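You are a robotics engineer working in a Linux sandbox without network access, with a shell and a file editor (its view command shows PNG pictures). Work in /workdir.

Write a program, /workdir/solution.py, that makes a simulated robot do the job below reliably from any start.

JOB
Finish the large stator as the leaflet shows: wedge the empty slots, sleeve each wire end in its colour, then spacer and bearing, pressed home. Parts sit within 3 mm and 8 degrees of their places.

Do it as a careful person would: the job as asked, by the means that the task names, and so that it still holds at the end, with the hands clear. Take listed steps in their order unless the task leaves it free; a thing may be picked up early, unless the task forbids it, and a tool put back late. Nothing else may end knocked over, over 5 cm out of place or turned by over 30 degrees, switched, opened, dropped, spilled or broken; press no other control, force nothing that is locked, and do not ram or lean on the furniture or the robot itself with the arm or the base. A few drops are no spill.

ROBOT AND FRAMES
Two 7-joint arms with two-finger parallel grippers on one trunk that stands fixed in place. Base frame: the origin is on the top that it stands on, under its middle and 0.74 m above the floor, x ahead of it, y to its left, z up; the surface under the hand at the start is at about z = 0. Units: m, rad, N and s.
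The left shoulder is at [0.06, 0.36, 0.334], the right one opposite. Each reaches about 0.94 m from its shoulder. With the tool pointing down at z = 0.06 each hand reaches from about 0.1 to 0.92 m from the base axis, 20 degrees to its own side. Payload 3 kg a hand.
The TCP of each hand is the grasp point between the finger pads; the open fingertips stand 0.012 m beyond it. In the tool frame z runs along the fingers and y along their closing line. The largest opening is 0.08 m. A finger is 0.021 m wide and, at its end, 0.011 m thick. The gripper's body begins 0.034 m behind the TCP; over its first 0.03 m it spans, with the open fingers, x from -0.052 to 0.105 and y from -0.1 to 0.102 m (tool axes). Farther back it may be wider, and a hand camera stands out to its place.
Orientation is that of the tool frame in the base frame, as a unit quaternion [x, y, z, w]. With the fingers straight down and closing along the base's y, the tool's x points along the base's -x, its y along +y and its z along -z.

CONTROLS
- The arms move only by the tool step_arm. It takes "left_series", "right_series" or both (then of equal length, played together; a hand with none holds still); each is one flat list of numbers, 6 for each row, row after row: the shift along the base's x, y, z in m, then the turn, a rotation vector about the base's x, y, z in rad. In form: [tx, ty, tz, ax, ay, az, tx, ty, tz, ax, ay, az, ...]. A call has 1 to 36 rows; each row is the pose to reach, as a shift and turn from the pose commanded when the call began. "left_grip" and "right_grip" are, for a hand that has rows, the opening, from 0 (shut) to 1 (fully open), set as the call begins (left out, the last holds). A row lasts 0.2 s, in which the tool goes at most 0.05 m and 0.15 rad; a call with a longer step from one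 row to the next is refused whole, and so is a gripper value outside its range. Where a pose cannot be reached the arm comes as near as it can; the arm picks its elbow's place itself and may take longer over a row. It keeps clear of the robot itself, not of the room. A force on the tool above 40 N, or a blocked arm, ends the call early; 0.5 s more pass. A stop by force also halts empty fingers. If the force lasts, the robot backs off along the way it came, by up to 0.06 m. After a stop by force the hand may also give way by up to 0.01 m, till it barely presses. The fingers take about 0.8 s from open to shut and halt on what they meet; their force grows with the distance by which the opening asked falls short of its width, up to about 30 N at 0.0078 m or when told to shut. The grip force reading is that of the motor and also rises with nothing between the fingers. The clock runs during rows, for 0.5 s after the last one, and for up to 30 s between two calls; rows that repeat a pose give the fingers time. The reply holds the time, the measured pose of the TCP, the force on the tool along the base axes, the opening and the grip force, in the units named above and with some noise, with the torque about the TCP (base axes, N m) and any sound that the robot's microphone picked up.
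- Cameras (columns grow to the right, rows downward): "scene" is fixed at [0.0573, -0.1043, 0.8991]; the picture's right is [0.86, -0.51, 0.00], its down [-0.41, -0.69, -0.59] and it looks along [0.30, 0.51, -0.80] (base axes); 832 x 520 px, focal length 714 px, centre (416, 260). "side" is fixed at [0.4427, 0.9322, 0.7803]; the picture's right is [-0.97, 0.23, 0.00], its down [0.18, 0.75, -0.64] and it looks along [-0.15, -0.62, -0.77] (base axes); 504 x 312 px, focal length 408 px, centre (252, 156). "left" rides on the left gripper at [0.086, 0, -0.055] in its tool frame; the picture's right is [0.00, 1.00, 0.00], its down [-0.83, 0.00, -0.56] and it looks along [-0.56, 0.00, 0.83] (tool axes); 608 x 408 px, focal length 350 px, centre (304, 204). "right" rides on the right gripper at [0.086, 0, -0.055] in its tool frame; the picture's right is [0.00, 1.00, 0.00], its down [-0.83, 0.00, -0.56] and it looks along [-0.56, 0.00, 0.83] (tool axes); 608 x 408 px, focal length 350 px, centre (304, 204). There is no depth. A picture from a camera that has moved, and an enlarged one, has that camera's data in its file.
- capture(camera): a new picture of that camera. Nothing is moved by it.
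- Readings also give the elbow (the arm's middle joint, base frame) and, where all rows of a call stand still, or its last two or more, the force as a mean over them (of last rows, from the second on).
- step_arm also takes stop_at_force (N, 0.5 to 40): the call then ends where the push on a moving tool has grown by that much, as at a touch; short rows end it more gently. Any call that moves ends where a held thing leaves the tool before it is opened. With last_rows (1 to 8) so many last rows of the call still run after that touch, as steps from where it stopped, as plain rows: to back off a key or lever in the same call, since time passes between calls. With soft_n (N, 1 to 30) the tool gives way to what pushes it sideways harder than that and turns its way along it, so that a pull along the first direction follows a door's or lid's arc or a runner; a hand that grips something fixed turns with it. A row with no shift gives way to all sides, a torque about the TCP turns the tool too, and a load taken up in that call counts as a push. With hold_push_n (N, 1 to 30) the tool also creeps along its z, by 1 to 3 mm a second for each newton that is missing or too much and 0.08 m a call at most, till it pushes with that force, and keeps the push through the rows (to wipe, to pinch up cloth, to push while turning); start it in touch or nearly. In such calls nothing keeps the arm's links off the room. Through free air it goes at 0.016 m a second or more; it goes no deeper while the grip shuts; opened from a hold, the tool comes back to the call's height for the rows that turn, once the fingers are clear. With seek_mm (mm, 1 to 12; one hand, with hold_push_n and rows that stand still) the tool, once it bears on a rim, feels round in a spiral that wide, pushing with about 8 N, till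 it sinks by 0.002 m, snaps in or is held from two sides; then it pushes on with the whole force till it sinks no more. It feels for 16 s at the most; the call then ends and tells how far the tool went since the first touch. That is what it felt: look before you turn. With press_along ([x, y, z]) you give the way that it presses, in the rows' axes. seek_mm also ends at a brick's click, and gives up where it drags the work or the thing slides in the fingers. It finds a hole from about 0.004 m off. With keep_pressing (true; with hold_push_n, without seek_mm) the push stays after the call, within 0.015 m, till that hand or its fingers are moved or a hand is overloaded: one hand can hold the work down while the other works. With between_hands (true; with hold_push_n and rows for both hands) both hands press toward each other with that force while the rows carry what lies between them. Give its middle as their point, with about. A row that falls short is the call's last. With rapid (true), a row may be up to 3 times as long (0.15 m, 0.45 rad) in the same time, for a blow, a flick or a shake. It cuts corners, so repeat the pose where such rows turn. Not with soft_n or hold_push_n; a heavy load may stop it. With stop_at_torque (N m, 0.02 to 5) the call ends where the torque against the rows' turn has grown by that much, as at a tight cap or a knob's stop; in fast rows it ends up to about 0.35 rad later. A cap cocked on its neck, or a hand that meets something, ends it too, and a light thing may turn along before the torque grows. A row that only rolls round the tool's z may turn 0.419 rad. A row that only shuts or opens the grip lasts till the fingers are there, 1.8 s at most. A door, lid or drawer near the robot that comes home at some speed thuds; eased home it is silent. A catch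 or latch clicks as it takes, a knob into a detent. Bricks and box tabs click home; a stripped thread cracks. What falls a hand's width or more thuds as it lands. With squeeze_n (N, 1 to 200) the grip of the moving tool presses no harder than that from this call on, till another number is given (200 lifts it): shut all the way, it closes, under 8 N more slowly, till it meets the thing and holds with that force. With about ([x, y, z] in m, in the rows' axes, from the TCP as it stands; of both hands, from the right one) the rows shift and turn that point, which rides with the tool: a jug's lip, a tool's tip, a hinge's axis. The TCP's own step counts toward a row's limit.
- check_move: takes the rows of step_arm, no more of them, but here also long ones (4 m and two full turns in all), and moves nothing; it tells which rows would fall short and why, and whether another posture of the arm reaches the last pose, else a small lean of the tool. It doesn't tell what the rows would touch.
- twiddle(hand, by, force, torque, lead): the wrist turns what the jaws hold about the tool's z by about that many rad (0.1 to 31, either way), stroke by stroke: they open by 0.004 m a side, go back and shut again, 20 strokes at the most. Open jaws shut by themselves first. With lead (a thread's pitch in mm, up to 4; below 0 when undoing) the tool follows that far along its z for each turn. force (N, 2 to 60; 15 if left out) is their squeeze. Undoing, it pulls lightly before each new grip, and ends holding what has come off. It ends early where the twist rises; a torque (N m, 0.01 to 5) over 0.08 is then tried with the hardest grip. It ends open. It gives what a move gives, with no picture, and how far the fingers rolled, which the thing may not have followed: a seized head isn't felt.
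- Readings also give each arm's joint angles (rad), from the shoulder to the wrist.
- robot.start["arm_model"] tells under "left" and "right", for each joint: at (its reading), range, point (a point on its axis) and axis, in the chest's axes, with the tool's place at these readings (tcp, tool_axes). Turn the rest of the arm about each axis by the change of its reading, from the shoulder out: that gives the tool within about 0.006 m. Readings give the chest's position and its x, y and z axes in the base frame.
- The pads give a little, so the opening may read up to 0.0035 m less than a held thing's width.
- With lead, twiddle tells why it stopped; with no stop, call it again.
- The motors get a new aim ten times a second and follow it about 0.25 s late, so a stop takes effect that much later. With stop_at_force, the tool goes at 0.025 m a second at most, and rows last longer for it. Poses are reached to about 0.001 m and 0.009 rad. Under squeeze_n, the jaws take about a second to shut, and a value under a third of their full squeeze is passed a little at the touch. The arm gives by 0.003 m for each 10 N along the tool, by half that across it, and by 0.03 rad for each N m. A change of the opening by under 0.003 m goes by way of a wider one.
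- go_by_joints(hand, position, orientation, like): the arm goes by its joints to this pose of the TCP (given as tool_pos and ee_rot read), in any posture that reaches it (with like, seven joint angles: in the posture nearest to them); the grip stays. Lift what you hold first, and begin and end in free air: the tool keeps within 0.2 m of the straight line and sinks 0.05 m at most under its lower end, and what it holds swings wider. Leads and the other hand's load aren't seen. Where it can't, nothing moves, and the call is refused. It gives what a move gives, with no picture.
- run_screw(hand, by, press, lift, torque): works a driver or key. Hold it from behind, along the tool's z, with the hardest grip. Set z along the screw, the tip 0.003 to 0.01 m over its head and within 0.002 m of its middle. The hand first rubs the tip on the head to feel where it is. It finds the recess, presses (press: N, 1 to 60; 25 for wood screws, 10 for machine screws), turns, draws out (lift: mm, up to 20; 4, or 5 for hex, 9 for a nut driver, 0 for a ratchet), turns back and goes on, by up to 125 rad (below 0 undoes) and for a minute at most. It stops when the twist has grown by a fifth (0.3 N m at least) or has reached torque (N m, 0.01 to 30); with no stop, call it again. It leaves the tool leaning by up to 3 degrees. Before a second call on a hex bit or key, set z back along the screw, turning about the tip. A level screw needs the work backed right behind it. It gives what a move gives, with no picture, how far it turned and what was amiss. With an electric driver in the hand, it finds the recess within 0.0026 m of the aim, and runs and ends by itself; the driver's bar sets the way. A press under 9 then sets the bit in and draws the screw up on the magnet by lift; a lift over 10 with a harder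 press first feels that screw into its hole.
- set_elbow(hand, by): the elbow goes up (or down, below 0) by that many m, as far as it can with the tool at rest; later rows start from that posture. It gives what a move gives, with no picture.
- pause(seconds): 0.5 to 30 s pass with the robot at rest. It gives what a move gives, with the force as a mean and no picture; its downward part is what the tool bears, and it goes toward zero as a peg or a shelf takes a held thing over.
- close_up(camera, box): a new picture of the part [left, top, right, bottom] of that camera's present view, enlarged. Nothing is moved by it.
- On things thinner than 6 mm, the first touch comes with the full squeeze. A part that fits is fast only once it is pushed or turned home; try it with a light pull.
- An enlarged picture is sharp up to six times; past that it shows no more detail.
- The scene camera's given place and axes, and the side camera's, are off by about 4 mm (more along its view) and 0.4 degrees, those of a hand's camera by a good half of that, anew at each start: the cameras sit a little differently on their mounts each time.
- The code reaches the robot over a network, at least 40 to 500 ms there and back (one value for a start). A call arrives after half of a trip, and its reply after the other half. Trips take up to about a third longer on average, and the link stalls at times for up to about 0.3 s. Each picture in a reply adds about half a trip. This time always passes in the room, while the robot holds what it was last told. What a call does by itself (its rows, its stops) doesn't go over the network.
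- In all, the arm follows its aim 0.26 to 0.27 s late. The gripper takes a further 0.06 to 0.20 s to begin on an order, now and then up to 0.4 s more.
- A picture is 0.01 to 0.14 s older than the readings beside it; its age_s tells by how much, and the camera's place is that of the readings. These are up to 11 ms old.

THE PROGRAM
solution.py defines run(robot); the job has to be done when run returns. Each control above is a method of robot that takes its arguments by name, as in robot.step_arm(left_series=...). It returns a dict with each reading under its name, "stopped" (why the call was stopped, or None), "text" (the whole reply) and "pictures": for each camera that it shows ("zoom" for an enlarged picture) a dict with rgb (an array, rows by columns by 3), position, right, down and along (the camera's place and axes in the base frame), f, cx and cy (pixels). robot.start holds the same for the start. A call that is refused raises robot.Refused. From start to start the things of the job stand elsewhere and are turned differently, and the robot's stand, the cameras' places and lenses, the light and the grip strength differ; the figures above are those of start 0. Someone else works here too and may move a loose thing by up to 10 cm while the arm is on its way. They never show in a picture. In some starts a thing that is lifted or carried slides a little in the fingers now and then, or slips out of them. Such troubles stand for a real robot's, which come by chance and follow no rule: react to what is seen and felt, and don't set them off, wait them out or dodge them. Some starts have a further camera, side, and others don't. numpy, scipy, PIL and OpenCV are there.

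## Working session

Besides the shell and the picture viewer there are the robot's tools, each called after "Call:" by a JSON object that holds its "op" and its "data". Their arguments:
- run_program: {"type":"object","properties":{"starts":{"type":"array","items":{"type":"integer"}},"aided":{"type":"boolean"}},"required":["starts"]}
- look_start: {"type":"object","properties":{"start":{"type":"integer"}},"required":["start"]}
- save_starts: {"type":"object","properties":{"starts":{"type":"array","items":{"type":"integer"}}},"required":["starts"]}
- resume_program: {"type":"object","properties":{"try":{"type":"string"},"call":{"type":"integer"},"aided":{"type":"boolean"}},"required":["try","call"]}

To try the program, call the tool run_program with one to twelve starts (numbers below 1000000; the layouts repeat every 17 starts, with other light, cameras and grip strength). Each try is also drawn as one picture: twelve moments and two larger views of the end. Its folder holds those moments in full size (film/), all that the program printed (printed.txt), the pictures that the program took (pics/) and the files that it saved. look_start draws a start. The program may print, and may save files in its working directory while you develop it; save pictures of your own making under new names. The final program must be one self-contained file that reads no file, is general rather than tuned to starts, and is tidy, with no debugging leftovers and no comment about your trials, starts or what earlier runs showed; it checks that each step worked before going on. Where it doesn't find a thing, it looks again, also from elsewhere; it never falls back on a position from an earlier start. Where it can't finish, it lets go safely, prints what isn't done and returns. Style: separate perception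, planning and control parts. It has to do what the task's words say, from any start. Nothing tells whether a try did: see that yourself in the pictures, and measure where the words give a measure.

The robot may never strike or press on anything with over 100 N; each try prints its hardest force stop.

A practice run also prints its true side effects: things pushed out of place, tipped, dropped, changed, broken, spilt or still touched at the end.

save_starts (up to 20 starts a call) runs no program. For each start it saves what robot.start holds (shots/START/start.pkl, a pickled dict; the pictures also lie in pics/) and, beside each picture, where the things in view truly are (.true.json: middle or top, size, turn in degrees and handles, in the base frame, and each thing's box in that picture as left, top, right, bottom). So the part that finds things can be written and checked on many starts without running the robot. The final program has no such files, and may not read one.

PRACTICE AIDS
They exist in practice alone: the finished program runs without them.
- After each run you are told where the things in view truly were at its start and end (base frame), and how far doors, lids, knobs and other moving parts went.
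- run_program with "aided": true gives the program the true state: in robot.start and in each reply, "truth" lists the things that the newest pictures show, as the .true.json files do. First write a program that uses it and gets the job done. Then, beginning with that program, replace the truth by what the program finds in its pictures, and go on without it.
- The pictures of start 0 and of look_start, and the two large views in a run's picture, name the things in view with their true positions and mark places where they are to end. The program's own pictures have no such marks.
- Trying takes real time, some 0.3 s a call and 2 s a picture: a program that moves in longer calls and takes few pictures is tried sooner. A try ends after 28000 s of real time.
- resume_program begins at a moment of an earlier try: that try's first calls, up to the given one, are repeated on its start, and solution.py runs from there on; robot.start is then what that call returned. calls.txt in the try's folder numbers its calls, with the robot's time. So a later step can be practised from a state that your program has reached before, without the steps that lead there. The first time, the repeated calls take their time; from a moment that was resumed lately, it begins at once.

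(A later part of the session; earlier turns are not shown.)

View /tmp/a.png

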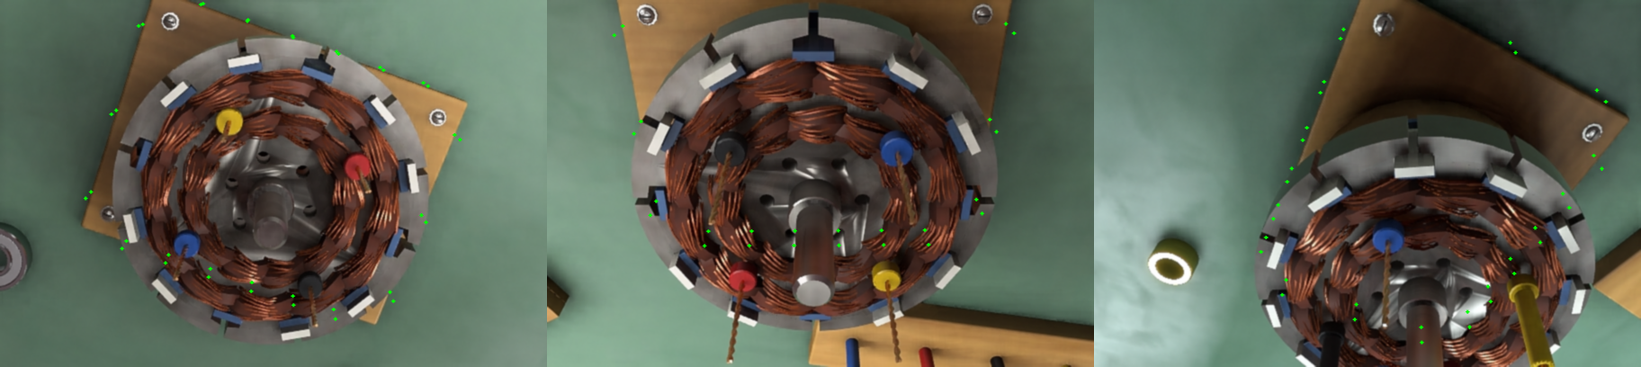

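```bash
cd /workdir; wc -l src/*; cat src/00_head.py src/10_picture.py
```

```text
  142 src/00_head.py
  234 src/10_picture.py
  137 src/20_find.py
   88 src/25_measure.py
  364 src/30_plan.py
  135 src/40_control.py
  181 src/50_job.py
   23 src/90_debug.py
 1304 total
"""Finish the large stator: wedges, then sleeves, then spacer and bearing.

Perception finds the things by colour from above and measures them by their
edges from close by.  Planning picks hand, grasp and arm posture for each part.
Control moves the arms, and the job at the end ties the three together.

Units are m, rad and N.  A pose is a 4 x 4 matrix in the base frame.
"""
from dataclasses import dataclass, field
from itertools import permutations

import cv2
import numpy as np
from scipy.optimize import least_squares
from scipy.sparse.csgraph import dijkstra
from scipy.spatial.distance import cdist
from scipy.spatial.transform import Rotation

MM = 1e-3
DEG = np.pi / 180
HANDS = ('left', 'right')


class Setback(Exception):
    """A step did not work; the message tells what was seen or felt."""


# ==========================================================================
# Geometry and the things of the job
# ==========================================================================

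def pose(place=(0, 0, 0), axes=np.eye(3)):
    result = np.eye(4)
    result[:3, :3], result[:3, 3] = axes, place
    return result


def shift(x=0.0, y=0.0, z=0.0):
    return pose((x, y, z))


def turn(x=0.0, y=0.0, z=0.0):
    return pose(axes=Rotation.from_rotvec([x, y, z]).as_matrix())


def nudge(step):
    """The pose for a shift and a rotation vector, six numbers in all."""
    return shift(*step[:3]) @ turn(*step[3:6])


def rotation_between(old, new):
    return Rotation.from_matrix(new[..., :3, :3] @ np.swapaxes(old[..., :3, :3], -1, -2)).as_rotvec()


def carried(frame, points):
    return points @ frame[:3, :3].T + frame[:3, 3]


def stood_up(frame):
    """The frame with its z turned upright."""
    return pose(frame[:3, 3]) @ turn(z=np.arctan2(frame[1, 0] - frame[0, 1], frame[0, 0] + frame[1, 1]))


def grid(*axes):
    return np.stack(np.meshgrid(*axes, indexing='ij'), -1).reshape(-1, len(axes))


def span(reach, step):
    count = round(reach / step)
    return np.arange(-count, count + 1) * step


@dataclass(frozen=True)
class Shape:
    """A kind of part.  Its frame lies in its top face, with z up and y along its width."""
    name: str
    length: float
    width: float
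    thickness: float
    bore: float
    bevel: float       # of its rims, or the length of a wedge's point
    stored: float      # height of its top where it waits
    hold: float        # the TCP grips it this far above its top
    radius: float      # of its seat, from the stator's axis
    entry: float       # height at which its foot meets the seat
    release: float     # height of its top when it is let go
    home: float        # height of its top when it is home


WEDGE = Shape('wedge', *np.array([28, 11.4, 3.2, 0, 3.5, 34, 3, 55.5, 68, 90, 73]) * MM)
SLEEVE = Shape('sleeve', *np.array([32, 6.6, 6.6, 3.4, 0, 46, -2, 36, 115, 110, 110]) * MM)
SPACER = Shape('spacer', *np.array([12, 22, 22, 12.4, 0.75, 12, 3, 0, 113.3, 95, 89]) * MM)
BEARING = Shape('bearing', *np.array([10, 32, 32, 12.2, 0.5, 10, 4.5, 0, 113.3, 103, 99]) * MM)
SLEEVE_COLOURS = ('black', 'red', 'yellow', 'blue')

STATOR_RADIUS, RIM_TOP, WINDING_TOP, COLLAR_TOP = np.array([62.5, 65, 74, 77.5]) * MM
SLOT_ANGLES = np.arange(12) * 30 * DEG
WIRE_ANGLES = (45 + 90 * np.arange(4)) * DEG
RACK_LENGTH, RACK_WIDTH, RACK_TOP = np.array([160, 44, 16]) * MM
RACK_STATIONS = np.array([-60, -20, 20, 60]) * MM
LEAFLET_WIDTH, LEAFLET_HEIGHT, LEAFLET_LEAN, LEAFLET_DEPTH = 0.42, 0.265, 0.138, 0.193


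def box_round(frame, shape, margin):
    """The corners of a box round a part at this pose."""
    x, y = shape.thickness / 2 + margin, shape.width / 2 + margin
    return carried(frame, grid([-x, x], [-y, y], [-shape.length, 0]))


@dataclass(eq=False)
class Part:
    shape: Shape
    colour: str
    pose: np.ndarray


@dataclass(eq=False)
class Seat:
    """A place on the stator that wants a part."""
    shape: Shape
    colour: str
    angle: float

    def pose(self, stator, top):
        return stator @ turn(z=self.angle) @ shift(self.shape.radius, 0, top)

    def __str__(self):
        if self.shape is WEDGE:
            return f'wedge at {self.angle / DEG:.0f} degrees'
        return f'{self.colour} {self.shape.name}'


@dataclass
class Scene:
    """What is known of the table.  The frames of the things lie in its top."""
    stator: np.ndarray = None
    leaflet: np.ndarray = None
    racks: list = field(default_factory=list)
    parts: list = field(default_factory=list)
    filled: list = field(default_factory=list)


# ==========================================================================
# Perception: pictures, colours and edges
# ==========================================================================

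# Limits of log(red / green) and log(blue / green) in white light.
TINTS = {
    'table': ((-0.40, -0.36), (-0.08, -0.06)),
    'wood': ((0.10, -0.72), (0.46, -0.26)),
    'copper': ((0.42, -0.70), (0.95, -0.08)),
    'brass': ((-0.15, -1.80), (0.36, -0.36)),
    'steel': ((-0.08, -0.16), (0.20, 0.14)),
    'white': ((-0.08, -0.27), (0.22, 0.14)),
    'black': ((-0.15, -0.32), (0.30, 0.20)),
    'red': ((0.72, -0.90), (4.00, 0.40)),
    'yellow': ((-0.05, -4.00), (0.50, -0.76)),
    'blue': ((-3.00, 0.24), (0.16, 3.00)),
}
TABLE_TINT = np.array([-0.18, -0.19])
GLARE = 225


def camera_pose(data):
    axes = np.array([data['right'], data['down'], data['along']]).T
    return pose(data['position'], Rotation.from_matrix(axes).as_matrix())


def tint_of(rgb):
    level = np.log(np.maximum(rgb, 0) + 4)
    return level[..., [0, 2]] - level[..., [1]]


class Picture:
    """A picture with its camera.  The mount corrects the camera's given pose."""

    def __init__(self, data, mount=np.eye(4), cast=np.zeros(2)):
        self.rgb = cv2.GaussianBlur(np.asarray(data['rgb'], np.float32), (0, 0), 0.8)
        self.given = camera_pose(data)
        self.camera = self.given @ mount
        self.focal = data['f']
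        self.centre = np.array([data['cx'], data['cy']]) - 0.5
        self.cast = cast
        self.brightness = np.median(self.rgb[::8, ::8].max(-1))
        self.tensors = {}

    def project(self, points):
        local = (points - self.camera[:3, 3]) @ self.camera[:3, :3]
        return self.centre + self.focal * local[..., :2] / np.maximum(local[..., 2:], MM)

    def scale(self, points):
        """Pixels per metre at these points."""
        return self.focal / np.maximum((points - self.camera[:3, 3]) @ self.camera[:3, 2], MM)

    def shows(self, points, border=2):
        pixels = self.project(points)
        return ((pixels >= border) & (pixels < np.array(self.rgb.shape[1::-1]) - border)).all(-1)

    def sample(self, image, points):
        pixels = np.atleast_2d(self.project(points)).astype(np.float32)
        pixels = pixels.reshape(-1, *pixels.shape[-2:])
        values = cv2.remap(image, pixels[..., 0], pixels[..., 1], cv2.INTER_LINEAR)
        return values.reshape(points.shape[:-1] + image.shape[2:])

    def balance(self):
        """Take the colour cast from the green table, which fills most of an overview."""
        tint = tint_of(self.rgb[::4, ::4]).reshape(-1, 2)
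        green = (tint < [-0.03, 0.03]).all(1)
        self.cast = np.median(tint[green if green.any() else ~green], 0) - TABLE_TINT

    def is_colour(self, colour, points):
        """For each point, 1 where the picture shows this colour there, else 0."""
        rgb = self.sample(self.rgb, points)
        tint, (low, high) = tint_of(rgb) - self.cast, TINTS[colour]
        found = ((tint > low) & (tint < high)).all(-1)
        if colour in ('black', 'white', 'steel'):
            dark = rgb.max(-1) < 0.5 * self.brightness
            found &= dark if colour == 'black' else ~dark
        if colour in ('white', 'steel'):
            found |= rgb.min(-1) > GLARE
        if colour == 'brass':
            found |= rgb[..., :2].min(-1) > 0.8 * GLARE
        return (found & self.shows(points)).astype(np.float32)

    def normals(self, edges):
        pixels = self.project(edges[:, :3])
        along = self.project(edges[:, :3] + 0.1 * MM * edges[:, 3:]) - pixels
        along /= np.linalg.norm(along, axis=1, keepdims=True) + 1e-12
        return pixels, along, along[:, ::-1] * [-1, 1]

    def tensor(self, blur):
        """The products of the picture's gradients, blurred over that many pixels."""
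        if blur not in self.tensors:
            gx, gy = cv2.Sobel(self.rgb, -1, 1, 0) / 8, cv2.Sobel(self.rgb, -1, 0, 1) / 8
            products = np.dstack([(gx * gx).sum(2), (gx * gy).sum(2), (gy * gy).sum(2)])
            self.tensors[blur] = cv2.GaussianBlur(products, (0, 0), blur)
        return self.tensors[blur]

    def edge_scores(self, edges, offsets, blur):
        """How well the picture's edges run along the model's, from -1 to 1, at each offset."""
        tensor = self.tensor(max(0.7, round(2 * blur * np.median(self.scale(edges[:, :3]))) / 2))
        nx, ny = self.normals(edges)[2].T
        xx, xy, yy = np.moveaxis(self.sample(tensor, edges[None, :, :3] + offsets[:, None]), -1, 0)
        across = xx * nx * nx + 2 * xy * nx * ny + yy * ny * ny
        return ((2 * across - xx - yy) / (xx + yy + 20)).mean(1)

    def find_edges(self, edges, reach):
        """The strongest edge across each model edge: which were found, their pixels and normals."""
        pixels, along, across = self.normals(edges)
        radius = np.ceil(np.clip(reach * np.median(self.scale(edges[:, :3])), 2, 60))
        steps, profile = span(radius + 1, 0.5), 0
        for aside in (-1.5, 0, 1.5):
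            at = (pixels[:, None] + steps[:, None] * across[:, None] + aside * along[:, None]).astype(np.float32)
            profile = profile + cv2.remap(self.rgb, at[..., 0], at[..., 1], cv2.INTER_CUBIC) / 3
        slope = np.linalg.norm(profile[:, 2:] - profile[:, :-2], axis=2)
        peak = slope.argmax(1)
        inner = np.clip(peak, 1, slope.shape[1] - 2)
        before, top, after = (slope[np.arange(len(peak)), inner + k] for k in (-1, 0, 1))
        offset = steps[inner + 1] + 0.25 * (before - after) / np.minimum(before - 2 * top + after, -1e-6)
        found = self.shows(edges[:, :3], radius + 3) & (peak == inner) & (top > 4)
        return found, (pixels + offset[:, None] * across)[found], across[found]


# Edge models are rows of a point and the edge's direction there.

def line(start, end, count=6):
    start, end = np.array(start, float), np.array(end, float)
    points = start + np.linspace(0.15, 0.85, count)[:, None] * (end - start)
    return np.c_[points, np.tile((end - start) / np.linalg.norm(end - start), (count, 1))]


def arc(centre, radius, count=24, first=0.0, last=2 * np.pi):
    angle = np.linspace(first, last, count, endpoint=False)
    cos, sin, zero = np.cos(angle), np.sin(angle), np.zeros(count)
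    return np.c_[np.array(centre) + radius * np.c_[cos, sin, zero], -sin, cos, zero]


def rectangle(x, half_x, half_y, z):
    return np.vstack([line((x + s * half_x, -half_y, z), (x + s * half_x, half_y, z)) for s in (-1, 1)]
                     + [line((x - half_x, s * half_y, z), (x + half_x, s * half_y, z), 3) for s in (-1, 1)])


def placed(frame, edges):
    return np.c_[carried(frame, edges[:, :3]), edges[:, 3:] @ frame[:3, :3].T]


def stator_edges():
    """The rim, the wedges that it comes with, the liners of the other slots, and the collars."""
    rim = arc((0, 0, RIM_TOP), STATOR_RADIUS, 8, 5 * DEG, 28 * DEG)
    wedge = rectangle(WEDGE.radius, 1.62 * MM, 5.8 * MM, WEDGE.home)
    slit = [line((58.5 * MM, y, RIM_TOP), (62 * MM, y, RIM_TOP), 3) for y in (-1.46 * MM, 1.46 * MM)]
    liner = np.vstack([rectangle(52.1 * MM, 1.5 * MM, 6.17 * MM, WEDGE.entry)] + slit)
    collar = arc((SLEEVE.radius, 0, COLLAR_TOP), 4.97 * MM)
    return np.vstack([placed(turn(z=a), np.vstack([rim, wedge if k % 3 else liner]))
                      for k, a in enumerate(SLOT_ANGLES)] + [placed(turn(z=a), collar) for a in WIRE_ANGLES])


def wedge_edges(eye, depth):
    """The outline of a wedge as seen from the eye (in its frame).  Where it is sunk in, its top counts too."""
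    x, y = WEDGE.thickness / 2, WEDGE.width / 2
    corners = grid([-x, x], [-y, y], [0, -min(depth, WEDGE.length - WEDGE.bevel)])
    if depth == WEDGE.length:
        corners = np.vstack([corners, grid([-0.65 * MM, 0.65 * MM], [-4.2 * MM, 4.2 * MM], [-depth])])
    sight = (corners - eye) @ np.linalg.svd([corners.mean(0) - eye])[2].T
    flat = np.float32(sight[:, 1:] / sight[:, :1] * np.linalg.norm(eye))
    hull = cv2.convexHull(flat, returnPoints=False).ravel()
    sides = [(a, b) for a, b in zip(hull, np.roll(hull, 1)) if depth == WEDGE.length or corners[a, 2] != corners[b, 2]]
    edges = [line(corners[a], corners[b], int(np.clip(np.linalg.norm(flat[a] - flat[b]) / MM, 2, 12))) for a, b in sides]
    return np.vstack(edges if depth == WEDGE.length else edges + [rectangle(0, x, y, 0)])


def tube_edges(shape, eye):
    """The edges of a sleeve or ring that show from the eye (in its frame)."""
    outer, inner, bevel = shape.width / 2, shape.bore / 2, shape.bevel
    off_axis, near = np.linalg.norm(eye[:2]), np.arctan2(eye[1], eye[0])
    aside = np.arccos(outer / max(off_axis, 1.01 * outer))
    front, back = (near - aside, near + aside), (near + aside, near - aside + 2 * np.pi)
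    inset = bevel * (eye[2] < off_axis)      # seen from low down, the flat faces hide the bevels
    edges = [arc((0, 0, -bevel), outer, 18, *front), arc((0, 0, bevel - inset - shape.length), outer - inset, 14, *front)]
    if eye[2] > 0:
        edges += [arc((0, 0, inset - bevel), outer - inset, 18, *back),
                  arc((0, 0, inset - bevel), inner + inset, 12, *front), arc((0, 0, -bevel), inner, 12, *back)]
    count = int(np.clip(shape.length / outer * 3, 4, 16))
    flanks = [(outer * np.cos(angle), outer * np.sin(angle)) for angle in front]
    return np.vstack(edges + [line((*flank, -bevel), (*flank, bevel - shape.length), count) for flank in flanks])


def edge_score(picture, edges):
    return picture.edge_scores(edges, np.zeros((1, 3)), 0.15 * MM)[0]


def fit_edges(pictures, model, sigma, reaches, first=0.0):
    """The numbers, with a prior of that sigma about zero, that lay model(numbers, picture) on the edges."""
    sigma = np.asarray(sigma)
    numbers = np.zeros(len(sigma)) + first
    for reach in reaches:
        targets = [picture.find_edges(model(numbers, picture), reach) for picture in pictures]

        def gaps(trial):
            result = []
            for picture, (found, pixels, across) in zip(pictures, targets):
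                points = model(trial, picture)[found, :3]
                result.append(((picture.project(points) - pixels) * across).sum(1) / picture.scale(points))
            return np.concatenate(result)

        gap = gaps(numbers)
        slopes = np.array([(gaps(numbers + 1e-5 * unit) - gap) / 1e-5 for unit in np.eye(len(sigma))]).T
        step = np.zeros(len(sigma))
        for _ in range(8):
            left = gap + slopes @ step
            weight = 1 / (1 + (left / max(reach / 5, 0.08 * MM)) ** 2) / (0.2 * MM) ** 2
            step -= np.linalg.solve(slopes.T @ (slopes * weight[:, None]) + np.diag(sigma ** -2),
                                    slopes.T @ (weight * left) + (numbers + step) / sigma ** 2)
        numbers = numbers + step
    return numbers


def search_level(picture, frame, edges, reach, step, yaws=(0.0,)):
    """The best (score, pose) of an edge model among level shifts and turns of the frame."""
    offsets = grid(span(reach, step), span(reach, step), [0.0])
    best = (-np.inf, frame)
    for yaw in yaws:
        turned = pose(frame[:3, 3], turn(z=yaw)[:3, :3] @ frame[:3, :3])
        scores = picture.edge_scores(placed(turned, edges), offsets, 0.4 * step)
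        if scores.max() > best[0]:
            best = (scores.max(), shift(*offsets[scores.argmax()]) @ turned)
    return best


def refine(picture, frame, edges, sigma, reaches=(1.2 * MM, 0.8 * MM, 0.5 * MM, 0.4 * MM)):
    """The (score, pose) of an edge model after a fit with these priors in its own axes."""
    step = fit_edges([picture], lambda numbers, _: placed(frame @ nudge(numbers), edges), sigma, reaches)
    frame = frame @ nudge(step)
    return edge_score(picture, placed(frame, edges)), frame
```

```bash
cd /workdir; cat src/20_find.py
```

```text
# ==========================================================================
# Perception: the things of the job
# ==========================================================================

FIXED = 1e-6           # the prior of a number that is not to be fitted
GOOD_STATOR = 0.35     # the least edge score of the stator
WORK_RADIUS = 0.45     # the parts are sought this far round the stator


def box_distance(u, v, half_u, half_v):
    return np.maximum(np.abs(u) - half_u, np.abs(v) - half_v)


def ring_distance(u, v, inner, outer):
    return np.abs(np.hypot(u, v) - (inner + outer) / 2) - (outer - inner) / 2


def match_shape(picture, colour, height, distance, size, step, yaws=(0.0,), count=4):
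    """The best places (score, pose) where a colour fills a level shape and not its surroundings.

    distance(u, v) is the signed distance from the shape's outline; size bounds the shape.
    """
    xs, ys = np.arange(0.0, 0.75, step), np.arange(-0.45, 0.90, step)
    points = grid(xs, ys, [height]).reshape(len(xs), len(ys), 3)
    seen = picture.is_colour(colour, points)
    x, y = np.meshgrid(span(size + 8 * step, step), span(size + 8 * step, step), indexing='ij')
    best, best_yaw = np.full(seen.shape, -np.inf), np.zeros(seen.shape)
    for yaw in yaws:
        away = distance(x * np.cos(yaw) + y * np.sin(yaw), y * np.cos(yaw) - x * np.sin(yaw)) / step
        inside, around = away < 0, (away > 1.5) & (away < 7)
        score = cv2.filter2D(seen, -1, inside / inside.sum() - around / around.sum(), borderType=cv2.BORDER_CONSTANT)
        best_yaw[score > best] = yaw
        best = np.maximum(best, score)
    matches = []
    for _ in range(count):
        i, j = np.unravel_index(best.argmax(), best.shape)
        matches.append((best[i, j], shift(xs[i], ys[j]) @ turn(z=best_yaw[i, j])))
        best[np.hypot(*np.meshgrid(xs - xs[i], ys - ys[j], indexing='ij')) < size] = -np.inf
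    return matches


def gap(one, other):
    """The level distance between two poses."""
    return np.linalg.norm(one[:2, 3] - other[:2, 3])


def find_stator(picture):
    """The large stator: a copper ring whose rim, wedges and collars lie as in the model."""
    matches = match_shape(picture, 'copper', WINDING_TOP, lambda u, v: ring_distance(u, v, 24 * MM, 49 * MM),
                          50 * MM, 2 * MM)
    edges = stator_edges()[::2]
    score, frame = max((search_level(picture, frame, edges, 6 * MM, MM, span(45 * DEG, 3 * DEG))
                        for _, frame in matches), key=lambda found: found[0])
    log('stator score',round(score,2)) #DBG
    return frame if score > GOOD_STATOR else None


def find_leaflet(picture, stator):
    """The middle of the foot of the leaflet behind the stator, with x pointing into it."""
    def table_round_foot(u, v):
        inward = np.minimum(u, LEAFLET_WIDTH / 2 - np.abs(v))
        return np.where((u > 16 * MM) | (inward < -16 * MM), np.nan, inward)

    matches = match_shape(picture, 'table', 0.0, table_round_foot, LEAFLET_WIDTH / 2 + 20 * MM, 3 * MM,
                          span(40 * DEG, 1.5 * DEG), 3)
    0 and log('leaflet',[(round(s,2),f[:2,3].round(3)) for s,f in matches]) #DBG
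    matches = [frame for score, frame in matches
               if score > 0.6 and carried(np.linalg.inv(frame), stator[:3, 3])[0] < -STATOR_RADIUS]
    return min(matches, key=lambda frame: gap(frame, stator), default=None)


def body_points(part, depths):
    return carried(part.pose, grid([0.0], span(0.15 * part.shape.width, 0.15 * part.shape.width), -np.array(depths)))


def colour_share(picture, part):
    """The share of the part's body, or of a ring's top, that shows the part's colour."""
    shape = part.shape
    if shape in (SPACER, BEARING):
        points = carried(part.pose, arc((0, 0, 0), (shape.width + shape.bore) / 4)[:, :3])
    else:
        points = body_points(part, np.linspace(0, 2, 3) * MM if shape is WEDGE else np.linspace(6, 24, 7) * MM)
    return picture.is_colour(part.colour, points).mean()


def find_racks(picture, stator):
    """The wooden racks round the stator, and the wedges and sleeves that stand in them."""
    matches = match_shape(picture, 'wood', RACK_TOP - MM,
                          lambda u, v: box_distance(u, v, RACK_LENGTH / 2, RACK_WIDTH / 2),
                          RACK_LENGTH / 2 + 4 * MM, 2 * MM, np.arange(0, 180, 3) * DEG)
    0 and log('racks',[(round(s,2),f[:2,3].round(3)) for s,f in matches]) #DBG
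    outline = np.vstack([line((-RACK_LENGTH / 2, s * RACK_WIDTH / 2, 0), (RACK_LENGTH / 2, s * RACK_WIDTH / 2, 0), 30)
                         for s in (-1, 1)]
                        + [line((s * RACK_LENGTH / 2, -RACK_WIDTH / 2, 0), (s * RACK_LENGTH / 2, RACK_WIDTH / 2, 0), 12)
                           for s in (-1, 1)]) + [0, 0, RACK_TOP - MM, 0, 0, 0]
    racks, parts = [], []
    for score, rack in matches:
        if score < 0.55 or not 0.09 < gap(rack, stator) < WORK_RADIUS:
            continue
        _, rack = refine(picture, rack, outline, [3 * MM, 3 * MM, FIXED, FIXED, FIXED, 3 * DEG],
                         (4 * MM, 3 * MM, 2 * MM))
        racks.append(rack)
        for station in RACK_STATIONS:
            guesses = [Part(shape, colour, rack @ shift(station + dx, dy, shape.stored))
                       for shape, colour in [(WEDGE, 'white')] + [(SLEEVE, colour) for colour in SLEEVE_COLOURS]
                       for dx, dy in grid(span(2 * MM, MM), span(2 * MM, 2 * MM))]
            shares = [colour_share(picture, guess) - 10 * gap(guess.pose, rack @ shift(station)) for guess in guesses]
            0 and log('  station',{c:round(max(s for s,g in zip(shares,guesses) if g.colour==c),2) for c in ('white',)+SLEEVE_COLOURS}) #DBG
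            if max(shares) > 0.6:
                parts.append(guesses[np.argmax(shares)])
    return racks, parts


def find_ring(picture, stator, shape, colour):
    """The spacer or the bearing, lying on the table."""
    matches = match_shape(picture, colour, shape.stored,
                          lambda u, v: ring_distance(u, v, shape.bore / 2 + 0.5 * MM, shape.width / 2 - 0.5 * MM),
                          shape.width / 2, MM, count=8)
    best = (0.62, None)
    for score, frame in matches:
        if score > 0.3 and STATOR_RADIUS < gap(frame, stator) < WORK_RADIUS:
            frame = frame @ shift(z=shape.stored)
            edges = np.vstack([arc((0, 0, 0), shape.width / 2, 36), arc((0, 0, 0), shape.bore / 2, 24)])
            fit, frame = search_level(picture, frame, edges, 4 * MM, 0.5 * MM)
            part = Part(shape, colour, frame)
            0 and log('  ',shape.name,frame[:2,3].round(3),round(score,2),round(fit,2),colour_share(picture,part).round(2)) #DBG
            best = max(best, (fit * colour_share(picture, part), part), key=lambda found: found[0])
    return best[1]


def read_overview(picture, stator):
    """The racks and the loose parts that a picture from above shows."""
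    racks, parts = find_racks(picture, stator)
    rings = [find_ring(picture, stator, SPACER, 'brass'), find_ring(picture, stator, BEARING, 'steel')]
    return racks, parts + [ring for ring in rings if ring]
```

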